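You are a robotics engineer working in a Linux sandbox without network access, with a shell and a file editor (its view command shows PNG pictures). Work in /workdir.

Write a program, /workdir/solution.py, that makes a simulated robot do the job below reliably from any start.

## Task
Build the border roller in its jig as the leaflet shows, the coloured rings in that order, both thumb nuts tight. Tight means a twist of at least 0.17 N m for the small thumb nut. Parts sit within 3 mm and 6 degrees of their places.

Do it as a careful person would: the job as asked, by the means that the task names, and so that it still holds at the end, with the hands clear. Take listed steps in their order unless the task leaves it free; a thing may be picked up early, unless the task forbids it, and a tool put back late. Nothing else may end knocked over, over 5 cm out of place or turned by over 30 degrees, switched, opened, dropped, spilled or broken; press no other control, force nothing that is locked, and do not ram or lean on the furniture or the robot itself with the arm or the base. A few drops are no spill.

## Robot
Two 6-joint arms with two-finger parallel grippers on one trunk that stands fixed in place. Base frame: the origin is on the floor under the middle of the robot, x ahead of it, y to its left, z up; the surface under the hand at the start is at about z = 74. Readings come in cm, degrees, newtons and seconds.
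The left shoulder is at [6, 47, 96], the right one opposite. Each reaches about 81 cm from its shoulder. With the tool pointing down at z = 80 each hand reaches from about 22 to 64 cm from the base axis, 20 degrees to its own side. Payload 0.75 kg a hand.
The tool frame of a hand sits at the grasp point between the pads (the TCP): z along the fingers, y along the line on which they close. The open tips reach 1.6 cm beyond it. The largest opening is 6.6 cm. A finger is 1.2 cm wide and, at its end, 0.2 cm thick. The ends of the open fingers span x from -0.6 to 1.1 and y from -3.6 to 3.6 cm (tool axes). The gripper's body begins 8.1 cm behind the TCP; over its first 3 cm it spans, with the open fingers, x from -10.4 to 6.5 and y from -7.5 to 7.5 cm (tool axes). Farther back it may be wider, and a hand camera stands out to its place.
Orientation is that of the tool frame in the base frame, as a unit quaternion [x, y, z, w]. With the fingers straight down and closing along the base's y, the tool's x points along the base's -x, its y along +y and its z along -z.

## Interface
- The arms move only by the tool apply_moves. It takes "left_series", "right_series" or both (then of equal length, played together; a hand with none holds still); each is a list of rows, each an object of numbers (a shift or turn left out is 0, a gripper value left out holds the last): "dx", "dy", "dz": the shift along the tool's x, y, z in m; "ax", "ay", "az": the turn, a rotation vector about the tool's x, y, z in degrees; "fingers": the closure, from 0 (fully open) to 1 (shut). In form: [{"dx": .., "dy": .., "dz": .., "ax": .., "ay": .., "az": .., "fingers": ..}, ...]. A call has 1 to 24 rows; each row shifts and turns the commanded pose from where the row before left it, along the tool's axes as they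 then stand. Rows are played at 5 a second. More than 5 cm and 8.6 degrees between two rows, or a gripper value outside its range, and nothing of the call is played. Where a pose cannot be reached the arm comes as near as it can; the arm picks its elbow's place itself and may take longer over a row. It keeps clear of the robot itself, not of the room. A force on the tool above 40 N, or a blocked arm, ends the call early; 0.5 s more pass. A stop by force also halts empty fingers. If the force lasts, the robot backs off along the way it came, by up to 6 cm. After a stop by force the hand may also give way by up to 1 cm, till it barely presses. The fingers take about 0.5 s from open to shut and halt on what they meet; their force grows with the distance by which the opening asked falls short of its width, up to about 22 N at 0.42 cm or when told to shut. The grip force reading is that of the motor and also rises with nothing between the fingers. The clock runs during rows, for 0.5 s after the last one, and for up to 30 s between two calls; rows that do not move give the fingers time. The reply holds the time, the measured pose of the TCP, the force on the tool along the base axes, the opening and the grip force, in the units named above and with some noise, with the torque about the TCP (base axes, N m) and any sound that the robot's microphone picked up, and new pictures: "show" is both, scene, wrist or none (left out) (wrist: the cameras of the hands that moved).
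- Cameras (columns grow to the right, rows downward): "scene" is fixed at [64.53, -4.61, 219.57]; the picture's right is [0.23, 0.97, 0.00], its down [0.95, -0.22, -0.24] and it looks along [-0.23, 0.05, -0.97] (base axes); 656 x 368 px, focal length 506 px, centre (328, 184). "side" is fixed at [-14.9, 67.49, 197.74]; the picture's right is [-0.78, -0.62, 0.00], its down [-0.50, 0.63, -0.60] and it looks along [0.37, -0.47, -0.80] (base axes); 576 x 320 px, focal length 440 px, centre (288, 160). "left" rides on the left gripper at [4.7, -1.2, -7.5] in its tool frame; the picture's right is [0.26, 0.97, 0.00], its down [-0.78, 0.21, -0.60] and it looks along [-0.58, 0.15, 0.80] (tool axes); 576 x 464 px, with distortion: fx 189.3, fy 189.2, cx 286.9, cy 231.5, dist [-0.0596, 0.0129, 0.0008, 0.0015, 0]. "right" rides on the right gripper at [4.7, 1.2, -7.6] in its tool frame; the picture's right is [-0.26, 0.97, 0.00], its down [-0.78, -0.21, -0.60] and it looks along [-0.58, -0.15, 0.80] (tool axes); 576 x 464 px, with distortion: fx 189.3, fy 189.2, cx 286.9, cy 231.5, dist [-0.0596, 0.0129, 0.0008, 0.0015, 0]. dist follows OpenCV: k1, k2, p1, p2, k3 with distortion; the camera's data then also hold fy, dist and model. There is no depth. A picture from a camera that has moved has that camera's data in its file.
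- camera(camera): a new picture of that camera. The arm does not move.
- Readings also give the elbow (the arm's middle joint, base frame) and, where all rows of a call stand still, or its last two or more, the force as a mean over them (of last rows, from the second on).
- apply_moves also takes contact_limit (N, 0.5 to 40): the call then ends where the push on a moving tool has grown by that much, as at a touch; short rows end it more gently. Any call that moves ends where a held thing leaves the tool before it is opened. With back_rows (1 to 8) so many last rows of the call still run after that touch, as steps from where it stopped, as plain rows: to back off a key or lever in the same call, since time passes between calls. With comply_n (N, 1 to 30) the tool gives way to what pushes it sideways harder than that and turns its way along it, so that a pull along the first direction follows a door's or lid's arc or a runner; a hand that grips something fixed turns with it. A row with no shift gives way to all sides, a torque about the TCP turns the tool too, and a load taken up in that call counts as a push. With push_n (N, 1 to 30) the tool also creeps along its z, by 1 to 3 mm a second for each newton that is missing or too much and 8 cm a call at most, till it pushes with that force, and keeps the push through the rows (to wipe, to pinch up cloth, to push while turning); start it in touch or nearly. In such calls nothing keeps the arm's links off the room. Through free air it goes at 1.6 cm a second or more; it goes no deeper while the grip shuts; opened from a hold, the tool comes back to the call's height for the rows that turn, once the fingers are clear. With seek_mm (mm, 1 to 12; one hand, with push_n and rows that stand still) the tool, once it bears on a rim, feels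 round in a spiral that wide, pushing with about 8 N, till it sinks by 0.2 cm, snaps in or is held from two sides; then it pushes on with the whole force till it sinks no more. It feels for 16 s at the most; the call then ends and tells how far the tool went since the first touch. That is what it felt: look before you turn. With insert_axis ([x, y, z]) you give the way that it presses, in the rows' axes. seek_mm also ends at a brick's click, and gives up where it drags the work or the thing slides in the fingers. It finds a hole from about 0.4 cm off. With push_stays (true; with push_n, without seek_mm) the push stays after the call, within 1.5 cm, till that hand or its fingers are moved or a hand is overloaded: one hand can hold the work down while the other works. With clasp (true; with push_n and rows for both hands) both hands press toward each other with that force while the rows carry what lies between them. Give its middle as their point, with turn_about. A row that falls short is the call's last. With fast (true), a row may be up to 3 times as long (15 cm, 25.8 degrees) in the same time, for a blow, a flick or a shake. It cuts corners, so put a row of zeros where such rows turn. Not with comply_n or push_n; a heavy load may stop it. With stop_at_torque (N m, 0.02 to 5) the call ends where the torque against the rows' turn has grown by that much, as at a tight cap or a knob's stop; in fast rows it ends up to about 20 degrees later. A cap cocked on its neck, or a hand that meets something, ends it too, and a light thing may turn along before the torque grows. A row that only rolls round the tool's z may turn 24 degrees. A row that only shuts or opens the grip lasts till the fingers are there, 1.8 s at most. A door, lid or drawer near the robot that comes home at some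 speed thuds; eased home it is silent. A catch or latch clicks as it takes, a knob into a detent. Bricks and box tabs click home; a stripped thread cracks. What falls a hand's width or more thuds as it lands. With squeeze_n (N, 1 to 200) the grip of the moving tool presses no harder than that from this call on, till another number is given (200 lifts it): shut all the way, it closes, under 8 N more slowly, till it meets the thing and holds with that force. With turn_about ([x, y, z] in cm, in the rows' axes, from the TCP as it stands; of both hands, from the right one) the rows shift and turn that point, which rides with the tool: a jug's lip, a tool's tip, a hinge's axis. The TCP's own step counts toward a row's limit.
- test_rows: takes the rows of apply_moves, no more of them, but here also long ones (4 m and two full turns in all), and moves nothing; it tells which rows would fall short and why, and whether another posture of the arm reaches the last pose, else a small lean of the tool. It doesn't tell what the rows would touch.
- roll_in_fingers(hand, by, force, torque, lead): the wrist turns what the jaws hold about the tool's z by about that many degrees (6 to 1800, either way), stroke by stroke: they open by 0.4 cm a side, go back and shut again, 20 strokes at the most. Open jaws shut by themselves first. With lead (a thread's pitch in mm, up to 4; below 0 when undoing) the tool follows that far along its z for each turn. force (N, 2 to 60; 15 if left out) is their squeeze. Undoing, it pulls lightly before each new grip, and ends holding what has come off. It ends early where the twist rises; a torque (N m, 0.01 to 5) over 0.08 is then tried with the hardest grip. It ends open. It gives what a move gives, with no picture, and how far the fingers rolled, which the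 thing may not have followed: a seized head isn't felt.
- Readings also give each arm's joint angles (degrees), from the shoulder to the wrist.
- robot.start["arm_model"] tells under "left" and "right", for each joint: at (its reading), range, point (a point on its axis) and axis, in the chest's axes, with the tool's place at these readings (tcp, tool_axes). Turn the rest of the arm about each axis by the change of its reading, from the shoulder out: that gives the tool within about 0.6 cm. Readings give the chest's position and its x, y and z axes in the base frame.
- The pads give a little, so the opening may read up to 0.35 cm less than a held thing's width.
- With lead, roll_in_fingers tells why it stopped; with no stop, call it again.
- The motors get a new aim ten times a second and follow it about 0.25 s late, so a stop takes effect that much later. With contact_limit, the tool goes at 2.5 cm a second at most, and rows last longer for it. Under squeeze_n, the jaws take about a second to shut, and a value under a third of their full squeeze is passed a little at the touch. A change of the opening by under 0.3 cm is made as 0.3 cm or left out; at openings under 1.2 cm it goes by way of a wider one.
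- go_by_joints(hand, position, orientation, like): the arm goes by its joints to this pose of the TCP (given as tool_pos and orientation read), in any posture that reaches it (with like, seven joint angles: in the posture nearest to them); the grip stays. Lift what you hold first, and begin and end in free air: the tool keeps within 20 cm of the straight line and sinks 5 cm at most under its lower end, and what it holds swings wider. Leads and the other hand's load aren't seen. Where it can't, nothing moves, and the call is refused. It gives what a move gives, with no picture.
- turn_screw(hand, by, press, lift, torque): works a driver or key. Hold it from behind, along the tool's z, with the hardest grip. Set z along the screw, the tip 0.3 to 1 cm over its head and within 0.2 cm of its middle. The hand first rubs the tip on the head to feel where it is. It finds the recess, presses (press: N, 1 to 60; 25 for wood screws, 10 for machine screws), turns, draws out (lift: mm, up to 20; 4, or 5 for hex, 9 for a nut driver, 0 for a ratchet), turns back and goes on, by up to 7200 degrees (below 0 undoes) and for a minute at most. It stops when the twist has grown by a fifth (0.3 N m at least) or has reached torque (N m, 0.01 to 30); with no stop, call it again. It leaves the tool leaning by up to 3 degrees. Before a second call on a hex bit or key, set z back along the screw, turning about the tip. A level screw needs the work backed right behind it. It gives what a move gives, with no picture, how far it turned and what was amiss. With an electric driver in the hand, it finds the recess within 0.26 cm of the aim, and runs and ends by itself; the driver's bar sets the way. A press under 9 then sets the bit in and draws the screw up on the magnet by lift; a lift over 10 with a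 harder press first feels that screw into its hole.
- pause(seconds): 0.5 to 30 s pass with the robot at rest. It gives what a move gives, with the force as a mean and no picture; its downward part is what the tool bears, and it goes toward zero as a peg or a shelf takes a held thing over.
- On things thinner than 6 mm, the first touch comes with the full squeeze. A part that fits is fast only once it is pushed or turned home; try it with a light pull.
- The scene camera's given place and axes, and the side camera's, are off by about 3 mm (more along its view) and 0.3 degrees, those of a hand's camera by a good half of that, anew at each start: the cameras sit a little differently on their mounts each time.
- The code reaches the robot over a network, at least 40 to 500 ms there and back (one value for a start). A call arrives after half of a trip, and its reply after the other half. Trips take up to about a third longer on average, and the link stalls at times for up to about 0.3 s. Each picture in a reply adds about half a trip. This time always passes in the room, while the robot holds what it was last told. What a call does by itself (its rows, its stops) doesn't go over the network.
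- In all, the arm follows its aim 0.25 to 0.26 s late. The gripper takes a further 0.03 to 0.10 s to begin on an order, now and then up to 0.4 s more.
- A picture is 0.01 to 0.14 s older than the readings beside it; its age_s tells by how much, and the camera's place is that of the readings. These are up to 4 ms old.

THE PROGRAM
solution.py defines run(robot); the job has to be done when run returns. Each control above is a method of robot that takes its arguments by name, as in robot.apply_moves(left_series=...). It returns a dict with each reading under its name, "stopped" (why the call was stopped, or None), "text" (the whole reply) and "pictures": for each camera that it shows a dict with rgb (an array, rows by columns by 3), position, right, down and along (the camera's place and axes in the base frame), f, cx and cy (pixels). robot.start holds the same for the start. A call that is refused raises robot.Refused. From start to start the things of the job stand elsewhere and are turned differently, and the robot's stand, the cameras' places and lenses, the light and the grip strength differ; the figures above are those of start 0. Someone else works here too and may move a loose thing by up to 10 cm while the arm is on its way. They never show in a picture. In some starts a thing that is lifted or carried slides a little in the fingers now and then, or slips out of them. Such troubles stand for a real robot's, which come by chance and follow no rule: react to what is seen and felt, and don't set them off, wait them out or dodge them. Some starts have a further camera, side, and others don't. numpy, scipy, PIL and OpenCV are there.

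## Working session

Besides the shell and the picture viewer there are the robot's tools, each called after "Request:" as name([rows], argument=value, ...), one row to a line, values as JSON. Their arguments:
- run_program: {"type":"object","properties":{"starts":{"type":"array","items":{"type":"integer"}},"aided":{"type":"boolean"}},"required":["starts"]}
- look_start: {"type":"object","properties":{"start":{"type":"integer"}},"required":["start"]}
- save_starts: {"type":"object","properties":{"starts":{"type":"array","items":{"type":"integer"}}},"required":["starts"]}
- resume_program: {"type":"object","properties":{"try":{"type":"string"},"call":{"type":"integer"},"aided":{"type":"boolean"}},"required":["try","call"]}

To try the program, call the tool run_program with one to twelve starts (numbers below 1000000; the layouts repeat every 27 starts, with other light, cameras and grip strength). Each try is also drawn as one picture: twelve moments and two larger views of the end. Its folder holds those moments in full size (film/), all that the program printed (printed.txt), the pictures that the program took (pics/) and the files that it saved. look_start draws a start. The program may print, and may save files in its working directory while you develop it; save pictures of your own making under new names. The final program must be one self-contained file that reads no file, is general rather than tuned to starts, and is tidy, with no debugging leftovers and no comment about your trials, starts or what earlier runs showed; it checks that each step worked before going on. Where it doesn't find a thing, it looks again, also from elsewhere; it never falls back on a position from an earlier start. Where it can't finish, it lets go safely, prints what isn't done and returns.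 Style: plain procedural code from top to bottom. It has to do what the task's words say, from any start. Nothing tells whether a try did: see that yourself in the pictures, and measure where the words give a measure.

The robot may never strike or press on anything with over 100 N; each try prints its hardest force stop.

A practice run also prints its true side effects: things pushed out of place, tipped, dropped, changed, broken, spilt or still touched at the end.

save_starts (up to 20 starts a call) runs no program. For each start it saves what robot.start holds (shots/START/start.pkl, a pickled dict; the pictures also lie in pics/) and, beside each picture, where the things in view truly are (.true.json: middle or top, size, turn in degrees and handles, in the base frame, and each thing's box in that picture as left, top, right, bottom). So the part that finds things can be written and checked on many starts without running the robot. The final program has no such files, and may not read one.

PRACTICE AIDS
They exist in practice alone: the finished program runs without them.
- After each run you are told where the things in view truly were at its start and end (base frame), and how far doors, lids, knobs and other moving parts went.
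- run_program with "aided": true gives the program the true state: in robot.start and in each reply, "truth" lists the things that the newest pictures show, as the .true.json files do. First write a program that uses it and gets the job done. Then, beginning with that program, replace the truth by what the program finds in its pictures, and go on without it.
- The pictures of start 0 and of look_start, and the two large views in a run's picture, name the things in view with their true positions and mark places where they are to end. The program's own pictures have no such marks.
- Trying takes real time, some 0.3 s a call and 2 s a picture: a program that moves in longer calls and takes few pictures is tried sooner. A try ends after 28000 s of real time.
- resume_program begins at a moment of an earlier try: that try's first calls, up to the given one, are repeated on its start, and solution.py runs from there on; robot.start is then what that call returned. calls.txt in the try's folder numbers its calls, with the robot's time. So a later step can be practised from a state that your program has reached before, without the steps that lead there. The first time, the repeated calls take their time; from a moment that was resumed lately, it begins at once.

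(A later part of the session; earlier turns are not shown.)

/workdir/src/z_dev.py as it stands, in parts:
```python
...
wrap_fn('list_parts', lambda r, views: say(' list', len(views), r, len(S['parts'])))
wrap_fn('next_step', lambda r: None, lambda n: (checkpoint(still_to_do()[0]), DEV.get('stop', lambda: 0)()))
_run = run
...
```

Request:
run_program(starts=[3,7,9,10,16,20,22,24,14,4,8,19])

```text
start 3: the program crashed; ended at 187 s after 78 calls; force stops 0; side effects: none; picture: runs/026_start3/film.png
truly, at the start (base frame, cm): white bush middle [33.5, -16.4, 74.4], turned -54.0 degrees; square core middle [59.5, 12.5, 79.1], turned -90.0 degrees; black bar ring middle [53.2, 33.5, 75.3], turned -165.0 degrees; red dot ring middle [64.5, -17.2, 75.4], turned -126.0 degrees; yellow diamond ring middle [37.7, 24.0, 75.4], turned -4.0 degrees; green leaf ring middle [37.9, -32.4, 75.7], turned -87.0 degrees; yellow diamond ring middle [59.4, 20.7, 75.4], turned 139.0 degrees; red dot ring middle [48.2, 11.2, 75.4], turned -3.0 degrees; black bar ring middle [38.4, -7.7, 75.3], turned -145.0 degrees; end disc middle [47.7, -35.1, 75.3], turned -56.0 degrees; white bush middle [62.4, 3.0, 75.3], turned 69.0 degrees; blue side plate middle [60.5, -26.5, 76.0], turned -90.0 degrees; small thumb nut middle [47.9, -19.3, 75.6], turned 59.0 degrees; small thumb nut middle [53.6, -20.5, 75.6], turned 127.0 degrees; blue roller frame middle [54.5, -4.6, 81.4], turned -90.0 degrees; roller work board middle [51.0, -1.0, 76.0], turned -90.0 degrees
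truly, at the end (base frame, cm): white bush middle [54.5, 3.2, 76.1], turned -14.0 degrees; square core middle [59.5, 12.5, 79.1], turned -90.0 degrees; black bar ring middle [53.2, 33.5, 75.3], turned -165.0 degrees; red dot ring middle [64.5, -17.2, 75.4], turned -126.0 degrees; yellow diamond ring middle [37.7, 24.0, 75.4], turned -4.0 degrees; green leaf ring middle [37.9, -32.4, 75.7], turned -87.0 degrees; yellow diamond ring middle [59.4, 20.7, 75.4], turned 139.0 degrees; red dot ring middle [48.2, 11.2, 75.4], turned -3.0 degrees; black bar ring middle [38.4, -7.7, 75.3], turned -145.0 degrees; end disc middle [47.7, -35.1, 75.3], turned -56.0 degrees; white bush middle [62.4, 3.0, 75.3], turned 69.0 degrees; blue side plate middle [60.5, -26.5, 76.0], turned -90.0 degrees; small thumb nut middle [47.9, -19.3, 75.6], turned 59.0 degrees; small thumb nut middle [53.6, -20.5, 75.6], turned 127.0 degrees; blue roller frame middle [54.5, -4.7, 81.4], turned -90.0 degrees; roller work board middle [51.0, -1.0, 76.0], turned -90.0 degrees
real 376 s
Traceback (most recent call last):
  File "solution.py", line 1796, in run
    try: dev_run(robot)
         ~~~~~~~^^^^^^^
  File "solution.py", line 1801, in dev_run
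    _run(Spy(robot))
    ~~~~^^^^^^^^^^^^
  File "solution.py", line 1716, in run
    work()
    ~~~~^^
  File "solution.py", line 1725, in work
    next_step(setbacks)
    ~~~~~~~~~^^^^^^^^^^
  File "solution.py", line 1764, in g
    r = f(*a, **k); after(r, *a, **k); return r
                    ~~~~~^^^^^^^^^^^^
TypeError: <lambda>() takes 1 positional argument but 2 were given

start 7: the program crashed; ended at 128 s after 46 calls; force stops 0; side effects: none; picture: runs/026_start7/film.png
truly, at the start (base frame, cm): white bush middle [28.3, -2.1, 74.4], turned 116.0 degrees; square core middle [57.9, 8.8, 79.1], turned -5.0 degrees; black bar ring middle [42.0, 32.0, 75.3], turned 103.0 degrees; red dot ring middle [36.4, -3.0, 75.4], turned 106.0 degrees; yellow diamond ring middle [33.2, 22.0, 75.4], turned -163.0 degrees; green leaf ring middle [34.9, -33.5, 75.7], turned -103.0 degrees; yellow diamond ring middle [54.5, 24.4, 75.4], turned 136.0 degrees; red dot ring middle [45.3, 10.0, 75.4], turned -116.0 degrees; black bar ring middle [33.8, -13.0, 75.3], turned 163.0 degrees; end disc middle [48.8, -36.1, 75.3], turned 97.0 degrees; white bush middle [54.3, 1.1, 75.3], turned -153.0 degrees; blue side plate middle [55.5, -26.5, 76.0], turned -90.0 degrees; small thumb nut middle [56.8, -7.8, 75.6], turned 2.0 degrees; small thumb nut middle [60.9, -17.1, 75.6], turned 177.0 degrees; blue roller frame middle [49.5, -4.6, 81.4], turned -90.0 degrees; roller work board middle [46.0, -1.0, 76.0], turned -90.0 degrees
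truly, at the end (base frame, cm): white bush middle [49.5, 3.2, 76.1], turned 91.0 degrees; square core middle [57.9, 8.8, 79.1], turned -5.0 degrees; black bar ring middle [42.0, 32.0, 75.3], turned 103.0 degrees; red dot ring middle [36.4, -3.0, 75.4], turned 106.0 degrees; yellow diamond ring middle [33.2, 22.0, 75.4], turned -163.0 degrees; green leaf ring middle [34.9, -33.5, 75.7], turned -103.0 degrees; yellow diamond ring middle [54.5, 24.4, 75.4], turned 136.0 degrees; red dot ring middle [45.3, 10.0, 75.4], turned -116.0 degrees; black bar ring middle [33.8, -13.0, 75.3], turned 163.0 degrees; end disc middle [48.8, -36.1, 75.3], turned 97.0 degrees; white bush middle [54.3, 1.1, 75.3], turned -153.0 degrees; blue side plate middle [55.5, -26.5, 76.0], turned -90.0 degrees; small thumb nut middle [56.8, -7.8, 75.6], turned 2.0 degrees; small thumb nut middle [60.9, -17.1, 75.6], turned 177.0 degrees; blue roller frame middle [49.5, -4.6, 81.4], turned -90.0 degrees; roller work board middle [46.0, -1.0, 76.0], turned -90.0 degrees
real 256 s
Traceback (most recent call last):
  File "solution.py", line 1796, in run
    try: dev_run(robot)
         ~~~~~~~^^^^^^^
  File "solution.py", line 1801, in dev_run
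    _run(Spy(robot))
    ~~~~^^^^^^^^^^^^
  File "solution.py", line 1716, in run
    work()
    ~~~~^^
  File "solution.py", line 1725, in work
    next_step(setbacks)
    ~~~~~~~~~^^^^^^^^^^
  File "solution.py", line 1764, in g
    r = f(*a, **k); after(r, *a, **k); return r
                    ~~~~~^^^^^^^^^^^^
TypeError: <lambda>() takes 1 positional argument but 2 were given

start 9: the program crashed; ended at 151 s after 64 calls; force stops 0; side effects: none; picture: runs/026_start9/film.png
truly, at the start (base frame, cm): white bush middle [28.0, -7.9, 74.4], turned 70.0 degrees; square core middle [54.3, 15.0, 79.1], turned 94.0 degrees; black bar ring middle [47.6, 36.9, 75.3], turned -132.0 degrees; red dot ring middle [42.9, -3.7, 75.4], turned -60.0 degrees; yellow diamond ring middle [29.7, 22.9, 75.3], turned 107.0 degrees; green leaf ring middle [35.8, -28.8, 75.7], turned 78.0 degrees; yellow diamond ring middle [59.3, 30.9, 75.4], turned 86.0 degrees; red dot ring middle [44.7, 21.8, 75.4], turned 72.0 degrees; black bar ring middle [41.1, -20.3, 75.3], turned -155.0 degrees; end disc middle [48.2, -25.2, 75.3], turned -89.0 degrees; white bush middle [36.5, 6.0, 75.3], turned -90.0 degrees; blue side plate middle [55.5, -21.5, 76.0], turned -90.0 degrees; small thumb nut middle [53.2, -13.1, 75.6], turned -29.0 degrees; small thumb nut middle [58.0, -0.9, 75.6], turned -5.0 degrees; blue roller frame middle [49.5, 0.4, 81.4], turned -90.0 degrees; roller work board middle [46.0, 4.0, 76.0], turned -90.0 degrees
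truly, at the end (base frame, cm): white bush middle [49.4, 8.2, 76.1], turned 70.0 degrees; square core middle [54.3, 15.0, 79.1], turned 94.0 degrees; black bar ring middle [47.6, 36.9, 75.3], turned -132.0 degrees; red dot ring middle [42.9, -3.7, 75.4], turned -60.0 degrees; yellow diamond ring middle [29.7, 22.9, 75.3], turned 107.0 degrees; green leaf ring middle [35.8, -28.8, 75.7], turned 78.0 degrees; yellow diamond ring middle [59.3, 30.9, 75.4], turned 86.0 degrees; red dot ring middle [44.7, 21.8, 75.4], turned 72.0 degrees; black bar ring middle [41.1, -20.3, 75.3], turned -155.0 degrees; end disc middle [48.2, -25.2, 75.3], turned -89.0 degrees; white bush middle [36.5, 6.0, 75.3], turned -90.0 degrees; blue side plate middle [55.5, -21.5, 76.0], turned -90.0 degrees; small thumb nut middle [53.2, -13.1, 75.6], turned -29.0 degrees; small thumb nut middle [58.0, -0.9, 75.6], turned -5.0 degrees; blue roller frame middle [49.5, 0.4, 81.4], turned -89.0 degrees; roller work board middle [46.0, 4.0, 76.0], turned -90.0 degrees
real 296 s
Traceback (most recent call last):
  File "solution.py", line 1796, in run
    try: dev_run(robot)
         ~~~~~~~^^^^^^^
  File "solution.py", line 1801, in dev_run
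    _run(Spy(robot))
    ~~~~^^^^^^^^^^^^
  File "solution.py", line 1716, in run
    work()
    ~~~~^^
  File "solution.py", line 1725, in work
    next_step(setbacks)
    ~~~~~~~~~^^^^^^^^^^
  File "solution.py", line 1764, in g
    r = f(*a, **k); after(r, *a, **k); return r
                    ~~~~~^^^^^^^^^^^^
TypeError: <lambda>() takes 1 positional argument but 2 were given

start 10: the program crashed; ended at 132 s after 45 calls; force stops 0; side effects: none; picture: runs/026_start10/film.png
truly, at the start (base frame, cm): white bush middle [30.8, 7.0, 75.3], turned 23.0 degrees; square core middle [52.5, 16.3, 79.1], turned 140.0 degrees; black bar ring middle [45.3, 38.5, 75.3], turned 79.0 degrees; red dot ring middle [33.9, -0.7, 75.4], turned -137.0 degrees; yellow diamond ring middle [30.1, 27.4, 75.4], turned -19.0 degrees; green leaf ring middle [43.2, -32.9, 75.7], turned 50.0 degrees; yellow diamond ring middle [63.2, 24.5, 75.1], turned 87.0 degrees; red dot ring middle [44.9, 15.1, 75.4], turned -168.0 degrees; black bar ring middle [59.5, -3.7, 75.3], turned -112.0 degrees; end disc middle [33.2, -33.9, 75.3], turned -138.0 degrees; white bush middle [49.8, -19.8, 75.3], turned -37.0 degrees; blue side plate middle [55.5, -21.5, 76.0], turned -90.0 degrees; small thumb nut middle [56.4, 4.1, 75.6], turned -108.0 degrees; small thumb nut middle [38.8, -8.4, 75.6], turned -118.0 degrees; blue roller frame middle [49.5, 0.4, 81.4], turned -90.0 degrees; roller work board middle [46.0, 4.0, 76.0], turned -90.0 degrees
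truly, at the end (base frame, cm): white bush middle [49.4, 8.2, 76.1], turned 75.0 degrees; square core middle [52.5, 16.3, 79.1], turned 140.0 degrees; black bar ring middle [45.3, 38.5, 75.3], turned 79.0 degrees; red dot ring middle [33.9, -0.7, 75.4], turned -137.0 degrees; yellow diamond ring middle [30.1, 27.4, 75.4], turned -19.0 degrees; green leaf ring middle [43.2, -32.9, 75.7], turned 50.0 degrees; yellow diamond ring middle [63.2, 24.5, 75.1], turned 87.0 degrees; red dot ring middle [44.9, 15.1, 75.4], turned -168.0 degrees; black bar ring middle [59.5, -3.7, 75.3], turned -112.0 degrees; end disc middle [33.2, -33.9, 75.3], turned -138.0 degrees; white bush middle [49.8, -19.8, 75.3], turned -37.0 degrees; blue side plate middle [55.5, -21.5, 76.0], turned -90.0 degrees; small thumb nut middle [56.4, 4.1, 75.6], turned -108.0 degrees; small thumb nut middle [38.8, -8.4, 75.6], turned -118.0 degrees; blue roller frame middle [49.5, 0.4, 81.4], turned -90.0 degrees; roller work board middle [46.0, 4.0, 76.0], turned -90.0 degrees
real 283 s
Traceback (most recent call last):
  File "solution.py", line 1796, in run
    try: dev_run(robot)
         ~~~~~~~^^^^^^^
  File "solution.py", line 1801, in dev_run
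    _run(Spy(robot))
    ~~~~^^^^^^^^^^^^
  File "solution.py", line 1716, in run
    work()
    ~~~~^^
  File "solution.py", line 1725, in work
    next_step(setbacks)
    ~~~~~~~~~^^^^^^^^^^
  File "solution.py", line 1764, in g
    r = f(*a, **k); after(r, *a, **k); return r
                    ~~~~~^^^^^^^^^^^^
TypeError: <lambda>() takes 1 positional argument but 2 were given

start 16: the program crashed; ended at 136 s after 43 calls; force stops 0; side effects: none; picture: runs/026_start16/film.png
truly, at the start (base frame, cm): white bush middle [28.2, 6.6, 74.4], turned -25.0 degrees; square core middle [59.2, 9.3, 79.1], turned -51.0 degrees; black bar ring middle [43.5, 34.3, 75.3], turned -104.0 degrees; red dot ring middle [56.8, -15.5, 75.4], turned -111.0 degrees; yellow diamond ring middle [32.4, 21.6, 75.4], turned -124.0 degrees; green leaf ring middle [37.6, -35.8, 75.7], turned 175.0 degrees; yellow diamond ring middle [57.8, 26.0, 75.4], turned -13.0 degrees; red dot ring middle [44.5, 12.5, 75.4], turned -25.0 degrees; black bar ring middle [33.4, -21.8, 75.3], turned 56.0 degrees; end disc middle [44.7, -33.5, 75.3], turned 99.0 degrees; white bush middle [34.0, -1.7, 75.3], turned 136.0 degrees; blue side plate middle [55.5, -26.5, 76.0], turned -90.0 degrees; small thumb nut middle [61.2, -4.7, 75.6], turned -131.0 degrees; small thumb nut middle [59.1, 2.5, 75.6], turned -141.0 degrees; blue roller frame middle [49.5, -4.6, 81.4], turned -90.0 degrees; roller work board middle [46.0, -1.0, 76.0], turned -90.0 degrees
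truly, at the end (base frame, cm): white bush middle [28.2, 6.6, 74.4], turned -25.0 degrees; square core middle [59.2, 9.3, 79.1], turned -51.0 degrees; black bar ring middle [43.5, 34.3, 75.3], turned -104.0 degrees; red dot ring middle [56.8, -15.5, 75.4], turned -111.0 degrees; yellow diamond ring middle [32.4, 21.6, 75.4], turned -124.0 degrees; green leaf ring middle [37.6, -35.8, 75.7], turned 175.0 degrees; yellow diamond ring middle [57.8, 26.0, 75.4], turned -13.0 degrees; red dot ring middle [44.5, 12.5, 75.4], turned -25.0 degrees; black bar ring middle [33.4, -21.8, 75.3], turned 56.0 degrees; end disc middle [44.7, -33.5, 75.3], turned 99.0 degrees; white bush middle [49.4, 3.2, 76.0], turned 171.0 degrees; blue side plate middle [55.5, -26.5, 76.0], turned -90.0 degrees; small thumb nut middle [61.2, -4.7, 75.6], turned -131.0 degrees; small thumb nut middle [59.1, 2.5, 75.6], turned -141.0 degrees; blue roller frame middle [49.5, -4.6, 81.4], turned -89.0 degrees; roller work board middle [46.0, -1.0, 76.0], turned -90.0 degrees
real 273 s
Traceback (most recent call last):
  File "solution.py", line 1796, in run
    try: dev_run(robot)
         ~~~~~~~^^^^^^^
  File "solution.py", line 1801, in dev_run
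    _run(Spy(robot))
    ~~~~^^^^^^^^^^^^
  File "solution.py", line 1716, in run
    work()
    ~~~~^^
  File "solution.py", line 1725, in work
    next_step(setbacks)
    ~~~~~~~~~^^^^^^^^^^
  File "solution.py", line 1764, in g
    r = f(*a, **k); after(r, *a, **k); return r
                    ~~~~~^^^^^^^^^^^^
TypeError: <lambda>() takes 1 positional argument but 2 were given

start 20: the program crashed; ended at 137 s after 48 calls; force stops 0; side effects: none; picture: runs/026_start20/film.png
truly, at the start (base frame, cm): white bush middle [28.5, 13.5, 74.4], turned -117.0 degrees; square core middle [57.4, 13.0, 79.1], turned 109.0 degrees; black bar ring middle [55.0, 28.1, 75.3], turned 92.0 degrees; red dot ring middle [61.6, -9.5, 75.4], turned 164.0 degrees; yellow diamond ring middle [37.6, 25.4, 75.4], turned -87.0 degrees; green leaf ring middle [34.5, -36.4, 75.7], turned -59.0 degrees; yellow diamond ring middle [62.8, 21.2, 75.2], turned -82.0 degrees; red dot ring middle [44.6, 9.0, 75.4], turned -178.0 degrees; black bar ring middle [59.6, -0.3, 75.3], turned -30.0 degrees; end disc middle [52.3, -37.3, 75.3], turned 134.0 degrees; white bush middle [55.7, -14.5, 75.3], turned -77.0 degrees; blue side plate middle [55.5, -26.5, 76.0], turned -90.0 degrees; small thumb nut middle [44.4, -9.1, 75.6], turned -62.0 degrees; small thumb nut middle [34.9, -23.1, 75.6], turned 59.0 degrees; blue roller frame middle [49.5, -4.6, 81.4], turned -90.0 degrees; roller work board middle [46.0, -1.0, 76.0], turned -90.0 degrees
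truly, at the end (base frame, cm): white bush middle [49.4, 3.2, 76.1], turned -174.0 degrees; square core middle [57.4, 13.0, 79.1], turned 109.0 degrees; black bar ring middle [55.0, 28.1, 75.3], turned 92.0 degrees; red dot ring middle [61.6, -9.5, 75.4], turned 164.0 degrees; yellow diamond ring middle [37.6, 25.4, 75.4], turned -87.0 degrees; green leaf ring middle [34.5, -36.4, 75.7], turned -59.0 degrees; yellow diamond ring middle [62.8, 21.2, 75.2], turned -82.0 degrees; red dot ring middle [44.6, 9.0, 75.4], turned -178.0 degrees; black bar ring middle [59.6, -0.3, 75.3], turned -30.0 degrees; end disc middle [52.3, -37.3, 75.3], turned 134.0 degrees; white bush middle [55.7, -14.5, 75.3], turned -77.0 degrees; blue side plate middle [55.5, -26.5, 76.0], turned -90.0 degrees; small thumb nut middle [44.4, -9.1, 75.6], turned -62.0 degrees; small thumb nut middle [34.9, -23.1, 75.6], turned 59.0 degrees; blue roller frame middle [49.5, -4.6, 81.4], turned -89.0 degrees; roller work board middle [46.0, -1.0, 76.0], turned -90.0 degrees
real 282 s
Traceback (most recent call last):
  File "solution.py", line 1796, in run
    try: dev_run(robot)
         ~~~~~~~^^^^^^^
  File "solution.py", line 1801, in dev_run
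    _run(Spy(robot))
    ~~~~^^^^^^^^^^^^
  File "solution.py", line 1716, in run
    work()
    ~~~~^^
  File "solution.py", line 1725, in work
    next_step(setbacks)
    ~~~~~~~~~^^^^^^^^^^
  File "solution.py", line 1764, in g
    r = f(*a, **k); after(r, *a, **k); return r
                    ~~~~~^^^^^^^^^^^^
TypeError: <lambda>() takes 1 positional argument but 2 were given

start 22: the program crashed; ended at 162 s after 61 calls; force stops 0; side effects: none; picture: runs/026_start22/film.png
truly, at the start (base frame, cm): white bush middle [48.3, 38.7, 75.3], turned 102.0 degrees; square core middle [64.4, 9.3, 79.1], turned -21.0 degrees; black bar ring middle [55.6, 27.7, 75.3], turned -36.0 degrees; red dot ring middle [61.5, -8.8, 75.4], turned 11.0 degrees; yellow diamond ring middle [40.0, 24.4, 75.4], turned 151.0 degrees; green leaf ring middle [39.0, -33.6, 75.7], turned 46.0 degrees; yellow diamond ring middle [66.5, 25.2, 75.4], turned -90.0 degrees; red dot ring middle [51.8, 14.6, 75.4], turned 77.0 degrees; black bar ring middle [42.2, -10.4, 75.3], turned 84.0 degrees; end disc middle [54.2, -38.2, 75.3], turned 46.0 degrees; white bush middle [40.4, -3.2, 75.3], turned 153.0 degrees; blue side plate middle [60.5, -26.5, 76.0], turned -90.0 degrees; small thumb nut middle [49.5, -16.7, 75.6], turned -49.0 degrees; small thumb nut middle [57.0, -18.8, 75.6], turned -62.0 degrees; blue roller frame middle [54.5, -4.6, 81.4], turned -90.0 degrees; roller work board middle [51.0, -1.0, 76.0], turned -90.0 degrees
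truly, at the end (base frame, cm): white bush middle [48.5, 38.6, 75.3], turned 102.0 degrees; square core middle [64.6, 9.1, 79.1], turned -21.0 degrees; black bar ring middle [55.8, 27.5, 75.3], turned -36.0 degrees; red dot ring middle [61.7, -9.0, 75.4], turned 11.0 degrees; yellow diamond ring middle [40.2, 24.3, 75.4], turned 151.0 degrees; green leaf ring middle [39.1, -33.7, 75.7], turned 46.0 degrees; yellow diamond ring middle [66.7, 25.0, 75.4], turned -90.0 degrees; red dot ring middle [52.0, 14.4, 75.4], turned 76.0 degrees; black bar ring middle [42.4, -10.5, 75.3], turned 84.0 degrees; end disc middle [54.3, -38.4, 75.3], turned 46.0 degrees; white bush middle [54.9, 3.1, 75.9], turned 170.0 degrees; blue side plate middle [60.7, -26.7, 76.0], turned -90.0 degrees; small thumb nut middle [49.7, -16.8, 75.6], turned -49.0 degrees; small thumb nut middle [57.2, -19.0, 75.6], turned -62.0 degrees; blue roller frame middle [54.6, -4.6, 81.5], turned -91.0 degrees; roller work board middle [51.2, -1.2, 76.0], turned -90.0 degrees
real 328 s
Traceback (most recent call last):
  File "solution.py", line 1796, in run
    try: dev_run(robot)
         ~~~~~~~^^^^^^^
  File "solution.py", line 1801, in dev_run
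    _run(Spy(robot))
    ~~~~^^^^^^^^^^^^
  File "solution.py", line 1716, in run
    work()
    ~~~~^^
  File "solution.py", line 1725, in work
    next_step(setbacks)
    ~~~~~~~~~^^^^^^^^^^
  File "solution.py", line 1764, in g
    r = f(*a, **k); after(r, *a, **k); return r
                    ~~~~~^^^^^^^^^^^^
TypeError: <lambda>() takes 1 positional argument but 2 were given

start 24: the program crashed; ended at 165 s after 64 calls; force stops 0; side effects: none; picture: runs/026_start24/film.png
truly, at the start (base frame, cm): white bush middle [31.3, 3.7, 75.3], turned -86.0 degrees; square core middle [54.5, 12.5, 79.1], turned -90.0 degrees; black bar ring middle [46.0, 27.6, 75.3], turned -61.0 degrees; red dot ring middle [60.8, -13.1, 75.4], turned -35.0 degrees; yellow diamond ring middle [36.0, 21.5, 75.4], turned -64.0 degrees; green leaf ring middle [37.8, -30.2, 75.7], turned 177.0 degrees; yellow diamond ring middle [60.8, 20.7, 75.4], turned -86.0 degrees; red dot ring middle [44.5, 12.5, 75.4], turned -25.0 degrees; black bar ring middle [45.4, -22.3, 75.3], turned -25.0 degrees; end disc middle [46.8, -38.4, 75.3], turned -26.0 degrees; white bush middle [59.0, -0.9, 75.3], turned -166.0 degrees; blue side plate middle [55.5, -26.5, 76.0], turned -90.0 degrees; small thumb nut middle [43.6, -11.2, 75.6], turned -18.0 degrees; small thumb nut middle [37.5, -17.8, 75.6], turned -5.0 degrees; blue roller frame middle [49.5, -4.6, 81.4], turned -90.0 degrees; roller work board middle [46.0, -1.0, 76.0], turned -90.0 degrees
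truly, at the end (base frame, cm): white bush middle [49.6, 3.1, 76.1], turned -117.0 degrees; square core middle [54.7, 12.3, 79.1], turned -90.0 degrees; black bar ring middle [46.2, 27.5, 75.3], turned -61.0 degrees; red dot ring middle [60.9, -13.3, 75.4], turned -35.0 degrees; yellow diamond ring middle [36.2, 21.4, 75.4], turned -64.0 degrees; green leaf ring middle [37.9, -30.3, 75.7], turned 177.0 degrees; yellow diamond ring middle [61.0, 20.5, 75.4], turned -86.0 degrees; red dot ring middle [44.7, 12.4, 75.4], turned -25.0 degrees; black bar ring middle [45.5, -22.4, 75.3], turned -25.0 degrees; end disc middle [46.9, -38.6, 75.3], turned -26.0 degrees; white bush middle [59.2, -1.1, 75.3], turned -166.0 degrees; blue side plate middle [55.6, -26.7, 76.0], turned -90.0 degrees; small thumb nut middle [43.7, -11.3, 75.6], turned -18.0 degrees; small thumb nut middle [37.6, -17.9, 75.6], turned -5.0 degrees; blue roller frame middle [49.7, -4.8, 81.4], turned -90.0 degrees; roller work board middle [46.2, -1.2, 76.0], turned -90.0 degrees
real 370 s
Traceback (most recent call last):
  File "solution.py", line 1796, in run
    try: dev_run(robot)
         ~~~~~~~^^^^^^^
  File "solution.py", line 1801, in dev_run
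    _run(Spy(robot))
    ~~~~^^^^^^^^^^^^
  File "solution.py", line 1716, in run
    work()
    ~~~~^^
  File "solution.py", line 1725, in work
    next_step(setbacks)
    ~~~~~~~~~^^^^^^^^^^
  File "solution.py", line 1764, in g
    r = f(*a, **k); after(r, *a, **k); return r
                    ~~~~~^^^^^^^^^^^^
TypeError: <lambda>() takes 1 positional argument but 2 were given

start 14: the program crashed; ended at 130 s after 41 calls; force stops 0; side effects: none; picture: runs/026_start14/film.png
truly, at the start (base frame, cm): white bush middle [29.3, 12.4, 75.3], turned -8.0 degrees; square core middle [55.0, 17.0, 79.1], turned 166.0 degrees; black bar ring middle [43.0, 37.6, 75.3], turned -128.0 degrees; red dot ring middle [30.7, -6.9, 75.4], turned 84.0 degrees; yellow diamond ring middle [32.5, 27.9, 75.4], turned -26.0 degrees; green leaf ring middle [43.4, -25.2, 75.7], turned -134.0 degrees; yellow diamond ring middle [54.8, 24.4, 75.4], turned 90.0 degrees; red dot ring middle [41.3, 21.2, 75.4], turned -99.0 degrees; black bar ring middle [31.0, -15.0, 75.3], turned -12.0 degrees; end disc middle [27.7, -33.4, 75.3], turned 69.0 degrees; white bush middle [53.0, -3.2, 75.3], turned -63.0 degrees; blue side plate middle [50.5, -21.5, 76.0], turned -90.0 degrees; small thumb nut middle [50.3, 5.5, 75.6], turned 121.0 degrees; small thumb nut middle [59.0, -4.5, 74.7], turned -102.0 degrees; blue roller frame middle [44.5, 0.4, 81.4], turned -90.0 degrees; roller work board middle [41.0, 4.0, 76.0], turned -90.0 degrees
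truly, at the end (base frame, cm): white bush middle [44.5, 8.2, 76.1], turned -89.0 degrees; square core middle [55.0, 17.0, 79.1], turned 166.0 degrees; black bar ring middle [43.0, 37.6, 75.3], turned -128.0 degrees; red dot ring middle [30.7, -6.9, 75.4], turned 84.0 degrees; yellow diamond ring middle [32.5, 27.9, 75.4], turned -26.0 degrees; green leaf ring middle [43.4, -25.2, 75.7], turned -134.0 degrees; yellow diamond ring middle [54.8, 24.4, 75.4], turned 90.0 degrees; red dot ring middle [41.3, 21.2, 75.4], turned -99.0 degrees; black bar ring middle [31.0, -15.0, 75.3], turned -12.0 degrees; end disc middle [27.7, -33.4, 75.3], turned 69.0 degrees; white bush middle [53.0, -3.2, 75.3], turned -63.0 degrees; blue side plate middle [50.5, -21.5, 76.0], turned -90.0 degrees; small thumb nut middle [50.3, 5.5, 75.6], turned 121.0 degrees; small thumb nut middle [59.0, -4.5, 74.7], turned -102.0 degrees; blue roller frame middle [44.5, 0.4, 81.4], turned -90.0 degrees; roller work board middle [41.0, 4.0, 76.0], turned -90.0 degrees
real 240 s
Traceback (most recent call last):
  File "solution.py", line 1796, in run
    try: dev_run(robot)
         ~~~~~~~^^^^^^^
  File "solution.py", line 1801, in dev_run
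    _run(Spy(robot))
    ~~~~^^^^^^^^^^^^
  File "solution.py", line 1716, in run
    work()
    ~~~~^^
  File "solution.py", line 1725, in work
    next_step(setbacks)
    ~~~~~~~~~^^^^^^^^^^
  File "solution.py", line 1764, in g
    r = f(*a, **k); after(r, *a, **k); return r
                    ~~~~~^^^^^^^^^^^^
TypeError: <lambda>() takes 1 positional argument but 2 were given

start 4: the program crashed; ended at 149 s after 51 calls; force stops 0; side effects: none; picture: runs/026_start4/film.png
truly, at the start (base frame, cm): white bush middle [34.6, 24.1, 75.0], turned 159.0 degrees; square core middle [59.9, 10.7, 79.1], turned 11.0 degrees; black bar ring middle [51.4, 36.8, 75.3], turned -48.0 degrees; red dot ring middle [53.1, -18.9, 75.4], turned -64.0 degrees; yellow diamond ring middle [37.3, 18.0, 75.4], turned -167.0 degrees; green leaf ring middle [36.6, -36.6, 75.7], turned -32.0 degrees; yellow diamond ring middle [66.0, 21.0, 75.4], turned 169.0 degrees; red dot ring middle [50.7, 11.4, 75.4], turned 154.0 degrees; black bar ring middle [38.7, -18.5, 75.3], turned 113.0 degrees; end disc middle [55.3, -34.3, 75.3], turned 9.0 degrees; white bush middle [66.0, -18.0, 75.3], turned 149.0 degrees; blue side plate middle [60.5, -26.5, 76.0], turned -90.0 degrees; small thumb nut middle [45.7, -9.3, 75.6], turned -134.0 degrees; small thumb nut middle [66.4, -11.7, 75.6], turned -44.0 degrees; blue roller frame middle [54.5, -4.6, 81.4], turned -90.0 degrees; roller work board middle [51.0, -1.0, 76.0], turned -90.0 degrees
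truly, at the end (base frame, cm): white bush middle [54.3, 3.2, 75.9], turned -138.0 degrees; square core middle [59.9, 10.7, 79.1], turned 11.0 degrees; black bar ring middle [51.4, 36.8, 75.3], turned -48.0 degrees; red dot ring middle [53.1, -18.9, 75.4], turned -64.0 degrees; yellow diamond ring middle [37.3, 18.0, 75.4], turned -167.0 degrees; green leaf ring middle [36.6, -36.6, 75.7], turned -31.0 degrees; yellow diamond ring middle [66.0, 21.0, 75.4], turned 169.0 degrees; red dot ring middle [50.7, 11.4, 75.4], turned 154.0 degrees; black bar ring middle [38.7, -18.5, 75.3], turned 113.0 degrees; end disc middle [55.3, -34.3, 75.3], turned 10.0 degrees; white bush middle [66.0, -18.0, 75.3], turned 149.0 degrees; blue side plate middle [60.5, -26.5, 76.0], turned -90.0 degrees; small thumb nut middle [45.7, -9.3, 75.6], turned -134.0 degrees; small thumb nut middle [66.4, -11.7, 75.6], turned -44.0 degrees; blue roller frame middle [54.6, -4.4, 81.5], turned -88.0 degrees; roller work board middle [51.0, -1.0, 76.0], turned -90.0 degrees
22 Setback: the bush has moved
real 304 s
Traceback (most recent call last):
  File "solution.py", line 1796, in run
    try: dev_run(robot)
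         ~~~~~~~^^^^^^^
  File "solution.py", line 1801, in dev_run
    _run(Spy(robot))
    ~~~~^^^^^^^^^^^^
  File "solution.py", line 1716, in run
    work()
    ~~~~^^
  File "solution.py", line 1725, in work
    next_step(setbacks)
    ~~~~~~~~~^^^^^^^^^^
  File "solution.py", line 1764, in g
    r = f(*a, **k); after(r, *a, **k); return r
                    ~~~~~^^^^^^^^^^^^
TypeError: <lambda>() takes 1 positional argument but 2 were given

start 8: the program crashed; ended at 129 s after 51 calls; force stops 0; side effects: none; picture: runs/026_start8/film.png
truly, at the start (base frame, cm): white bush middle [28.8, -5.6, 74.4], turned 24.0 degrees; square core middle [61.0, 8.5, 79.1], turned -168.0 degrees; black bar ring middle [47.3, 33.1, 75.3], turned -17.0 degrees; red dot ring middle [57.2, -12.9, 75.4], turned -23.0 degrees; yellow diamond ring middle [40.1, 25.6, 75.4], turned 2.0 degrees; green leaf ring middle [33.2, -38.2, 75.7], turned -37.0 degrees; yellow diamond ring middle [60.9, 21.2, 75.4], turned 136.0 degrees; red dot ring middle [44.5, 12.5, 75.4], turned -25.0 degrees; black bar ring middle [35.2, -18.8, 75.3], turned 72.0 degrees; end disc middle [41.5, -31.2, 75.3], turned -5.0 degrees; white bush middle [43.5, -19.5, 75.3], turned -145.0 degrees; blue side plate middle [55.5, -26.5, 76.0], turned -90.0 degrees; small thumb nut middle [43.7, -12.3, 75.6], turned 76.0 degrees; small thumb nut middle [33.2, 0.1, 75.6], turned 69.0 degrees; blue roller frame middle [49.5, -4.6, 81.4], turned -90.0 degrees; roller work board middle [46.0, -1.0, 76.0], turned -90.0 degrees
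truly, at the end (base frame, cm): white bush middle [49.3, 3.2, 76.0], turned -13.0 degrees; square core middle [61.0, 8.5, 79.1], turned -168.0 degrees; black bar ring middle [47.3, 33.1, 75.3], turned -17.0 degrees; red dot ring middle [57.2, -12.9, 75.4], turned -23.0 degrees; yellow diamond ring middle [40.1, 25.6, 75.4], turned 2.0 degrees; green leaf ring middle [33.2, -38.2, 75.7], turned -37.0 degrees; yellow diamond ring middle [60.9, 21.2, 75.4], turned 136.0 degrees; red dot ring middle [44.5, 12.5, 75.4], turned -25.0 degrees; black bar ring middle [35.2, -18.8, 75.3], turned 72.0 degrees; end disc middle [41.5, -31.2, 75.3], turned -5.0 degrees; white bush middle [43.5, -19.5, 75.3], turned -145.0 degrees; blue side plate middle [55.5, -26.5, 76.0], turned -90.0 degrees; small thumb nut middle [43.7, -12.3, 75.6], turned 76.0 degrees; small thumb nut middle [33.2, 0.1, 75.6], turned 69.0 degrees; blue roller frame middle [49.5, -4.5, 81.4], turned -89.0 degrees; roller work board middle [46.0, -1.0, 76.0], turned -90.0 degrees
real 273 s
Traceback (most recent call last):
  File "solution.py", line 1796, in run
    try: dev_run(robot)
         ~~~~~~~^^^^^^^
  File "solution.py", line 1801, in dev_run
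    _run(Spy(robot))
    ~~~~^^^^^^^^^^^^
  File "solution.py", line 1716, in run
    work()
    ~~~~^^
  File "solution.py", line 1725, in work
    next_step(setbacks)
    ~~~~~~~~~^^^^^^^^^^
  File "solution.py", line 1764, in g
    r = f(*a, **k); after(r, *a, **k); return r
                    ~~~~~^^^^^^^^^^^^
TypeError: <lambda>() takes 1 positional argument but 2 were given

start 19: the program crashed; ended at 132 s after 42 calls; force stops 0; side effects: none; picture: runs/026_start19/film.png
truly, at the start (base frame, cm): white bush middle [28.2, 14.4, 74.4], turned -177.0 degrees; square core middle [51.1, 21.1, 79.1], turned -123.0 degrees; black bar ring middle [48.2, 40.4, 75.3], turned -13.0 degrees; red dot ring middle [62.4, -9.0, 75.3], turned 101.0 degrees; yellow diamond ring middle [39.9, 30.6, 75.4], turned -8.0 degrees; green leaf ring middle [36.3, -27.9, 75.7], turned -79.0 degrees; yellow diamond ring middle [61.4, 25.4, 75.4], turned -74.0 degrees; red dot ring middle [43.5, 13.4, 75.4], turned 4.0 degrees; black bar ring middle [36.0, -15.0, 75.3], turned -12.0 degrees; end disc middle [49.4, -32.5, 75.3], turned 46.0 degrees; white bush middle [36.5, -7.0, 75.3], turned -94.0 degrees; blue side plate middle [55.5, -21.5, 76.0], turned -90.0 degrees; small thumb nut middle [44.6, -7.8, 75.6], turned 120.0 degrees; small thumb nut middle [58.0, 6.4, 75.6], turned 50.0 degrees; blue roller frame middle [49.5, 0.4, 81.4], turned -90.0 degrees; roller work board middle [46.0, 4.0, 76.0], turned -90.0 degrees
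truly, at the end (base frame, cm): white bush middle [28.2, 14.4, 74.4], turned -177.0 degrees; square core middle [51.1, 21.1, 79.1], turned -123.0 degrees; black bar ring middle [48.2, 40.4, 75.3], turned -13.0 degrees; red dot ring middle [62.4, -9.0, 75.3], turned 101.0 degrees; yellow diamond ring middle [39.9, 30.6, 75.4], turned -8.0 degrees; green leaf ring middle [36.3, -27.9, 75.7], turned -79.0 degrees; yellow diamond ring middle [61.4, 25.4, 75.4], turned -74.0 degrees; red dot ring middle [43.5, 13.4, 75.4], turned 4.0 degrees; black bar ring middle [36.0, -15.0, 75.3], turned -12.0 degrees; end disc middle [49.4, -32.5, 75.3], turned 46.0 degrees; white bush middle [49.5, 8.2, 76.1], turned -74.0 degrees; blue side plate middle [55.5, -21.5, 76.0], turned -90.0 degrees; small thumb nut middle [44.6, -7.8, 75.6], turned 120.0 degrees; small thumb nut middle [58.0, 6.4, 75.6], turned 50.0 degrees; blue roller frame middle [49.5, 0.4, 81.4], turned -90.0 degrees; roller work board middle [46.0, 4.0, 76.0], turned -90.0 degrees
real 262 s
Traceback (most recent call last):
  File "solution.py", line 1796, in run
    try: dev_run(robot)
         ~~~~~~~^^^^^^^
  File "solution.py", line 1801, in dev_run
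    _run(Spy(robot))
    ~~~~^^^^^^^^^^^^
  File "solution.py", line 1716, in run
    work()
    ~~~~^^
  File "solution.py", line 1725, in work
    next_step(setbacks)
    ~~~~~~~~~^^^^^^^^^^
  File "solution.py", line 1764, in g
    r = f(*a, **k); after(r, *a, **k); return r
                    ~~~~~^^^^^^^^^^^^
TypeError: <lambda>() takes 1 positional argument but 2 were given
```

```bash
cd /workdir; sed -i "s/wrap_fn('next_step', lambda r: None,/wrap_fn('next_step', lambda r, n: None,/" src/z_dev.py; for s in 3 22 24 9; do echo == $s; grep -v "held\|  work" runs/026_start$s/dev.txt | cut -c1-130; done; grep -h "CP fit" runs/026_*/dev.txt | awk '{print $1,$2,$NF}' | tr '\n' ';'; grep -n "lambda" src/z_dev.py | cut -c1-110
```

```text
== 3
  20   54  list 14 True 14
  20   54 CP fit the bush real 186
  20   54  plan bush 0.18 left [ 33.13 -16.72  74.17]
  20   54  move bush 0.00 None [62.03  2.57 74.89]
  22   90      again 0.66 [ 0.   -0.17 -0.08  0.01 -0.02  0.  ]
  24   93      again 0.70 [ 0.02  0.03  0.03 -0.   -0.03 -0.  ]
  30  100  took 1.95 32.60 [-0.03 -0.01 -0.   -0.11 -0.34 -0.09]
  37  113      again 0.64 [ 0.   -0.02 -0.07 -0.51 -0.03 -0.  ]
  37  113  put down right [44.6  0.6 74.9]
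  37  113  plan bush 0.99 left [44.72  0.79 75.03]
  40  125      again 0.76 [-0.05  0.08 -0.04 -0.05 -0.01 -0.  ]
  42  128      again 0.68 [ 0.02  0.03  0.02 -0.02  0.01 -0.  ]
  47  134  took 2.04 33.10 [ 0.02  0.07  0.09 -0.23 -0.17  0.19]
  56  146    peck 13.10 OK f0.08 l0.06 z-0.79 t0.0,0.9 y-0.0 hd 2
  63  154    peck 10.80 no f0.03 l-0.05 z-0.57 t0.1,0.3 y-0.2 hd 2
  68  160    peck 10.80 no f0.26 l0.09 z0.10 t0.2,-0.5 y0.3 hd 3
  75  181    seek 10.80 OK f-0.16 l0.20 z-7.25 t-0.9,2.2 y0.2 hd 3
  78  187      axle 0.58 [0.01 0.04 0.17]
== 22
  20   60  list 14 True 14
  20   60 CP fit the bush real 168
  20   60  plan bush 0.99 left [40.   -3.26 74.86]
  21   89      again 0.76 [ 0.01  0.12  0.14 -0.04 -0.06  0.  ]
  23   92      again 0.70 [-0.02  0.02  0.02 -0.   -0.05  0.  ]
  29  101  took 1.96 32.60 [-0.09  0.01  0.03  0.3   0.    0.04]
  34  111    peck 13.10 OK f0.05 l0.02 z-1.07 t0.1,0.9 y0.2 hd 2
  41  119    peck 10.80 no f0.14 l0.20 z-0.07 t0.0,-0.1 y0.0 hd 2
  50  131    peck 10.80 no f0.06 l0.10 z-0.05 t-0.0,0.3 y0.3 hd 2
  58  153    seek 10.80 OK f0.23 l0.13 z-0.99 t0.1,0.5 y-0.1 hd 2
  61  162      axle 0.63 [0.01 0.01 0.22]
== 24
  20   56  list 14 True 14
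  20   56 CP fit the bush real 193
  20   56  plan bush 0.85 left [31.07  3.65 74.91]
  21   87      again 0.77 [-0.05  0.11  0.05  0.03 -0.03  0.  ]
  23   90      again 0.75 [ 0.03  0.03 -0.   -0.01 -0.   -0.  ]
  29   98  took 1.96 32.90 [-0.13  0.1   0.   -0.34 -0.25  0.16]
  33  107    peck 13.10 OK f0.11 l0.27 z-0.78 t-0.1,1.4 y-0.0 hd -5
  35  110    peck 10.80 no f-0.04 l0.08 z-0.08 t-0.0,0.2 y0.4 hd -4
  44  120    peck 10.80 no f0.16 l0.21 z-0.05 t0.1,0.1 y0.1 hd -5
  52  146    seek 10.80 no f0.16 l-0.04 z-0.11 t0.9,-2.1 y-0.3 hd -5
  61  156    peck 10.80 OK f-0.39 l0.06 z-0.95 t-0.3,1.2 y-0.7 hd -5
  64  165      axle 0.67 [ 0.    0.02 -0.06]
== 9
  20   59  list 14 True 14
  20   59 CP fit the bush real 179
  20   59  plan bush 0.89 left [28.1  -7.97 74.01]
  21   89      again 0.71 [ 0.    0.09  0.05 -0.04 -0.06  0.  ]
  23   92      again 0.57 [-0.04  0.05 -0.07  0.04  0.01  0.  ]
  30  101  took 1.99 32.90 [ 0.01  0.01  0.14 -0.17 -0.02 -0.18]
  38  114    peck 13.10 no f0.22 l0.21 z-0.13 t0.1,0.1 y0.1 hd 1
  44  122    peck 13.10 OK f0.04 l-0.03 z-0.79 t0.1,0.7 y-0.2 hd 1
  51  130    peck 10.80 no f0.08 l0.15 z-0.09 t0.1,0.1 y0.1 hd 1
  61  143    peck 10.80 OK f-0.34 l-0.04 z-1.05 t-0.0,1.4 y0.0 hd 1
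  64  151      axle 0.61 [-0.02 -0.01 -0.01]
20 59 184;20 60 160;20 64 186;20 63 187;20 60 201;20 60 168;20 56 193;20 54 186;20 60 204;22 95 231;20 57 181;20 55 181;20 59 179;48:    wrap_fn(_m, lambda r, hand, edge, aside, m=_m: say('  ', m, edge, 'OK' if edge - level_of(hand) > 0.42 
49:wrap_fn('see_held', lambda r, hand, *a: say('     held', r, between(DEV['g'], S[hand]['grip'])), lambda han
50:wrap_fn('see_work', lambda r, hand, v: say('     work', r, 'moved', between(DEV['f'], S['frame'])[[0, 1, 2,
51:wrap_fn('see_again', lambda r, part, v: say('     again', r, between(DEV['p'], part['T'])), lambda part, v:
52:wrap_fn('find_on_axle', lambda r, part, v: say('     axle', r[1], (inv(S['frame']) @ r[0] - next_seat(part[
53:wrap_fn('see_nut', lambda r, *a: say('     nut', r))
54:wrap_fn('swing', lambda r, hand, nut, a, b, **k: a - b > 40 and say('   stroke', hand, a - b, 'twist', floa
55:wrap_fn('feel_twists', lambda r, *a: say('   felt', r))
56:wrap_fn('plan_drag', lambda r, part: say(' drag', part['kind'], r[0], r[1], part['T'][:3, 3], r[3], r[1] an
57:wrap_fn('put_down', lambda r, hand, T: say(' put down', hand, T[:3, 3]))
58:wrap_fn('plan_fitting', lambda r, parts: say(' plan', parts[0]['kind'], r[0], r[2], r[1] and r[1]['T'][:3, 
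59:wrap_fn('plan_moving', lambda r, part, points: r[0] < 0.6 and say(' move', part['kind'], r[0], r[1], part['
60:wrap_fn('take', lambda r, hand, part, G: say(' took', S[hand]['width'], DEV['last'].get(hand + '_gripper_fo
61:wrap_fn('list_parts', lambda r, views: say(' list', len(views), r, len(S['parts'])))
62:wrap_fn('next_step', lambda r, n: None, lambda n: (checkpoint(still_to_do()[0]), DEV.get('stop', lambda: 0)
```

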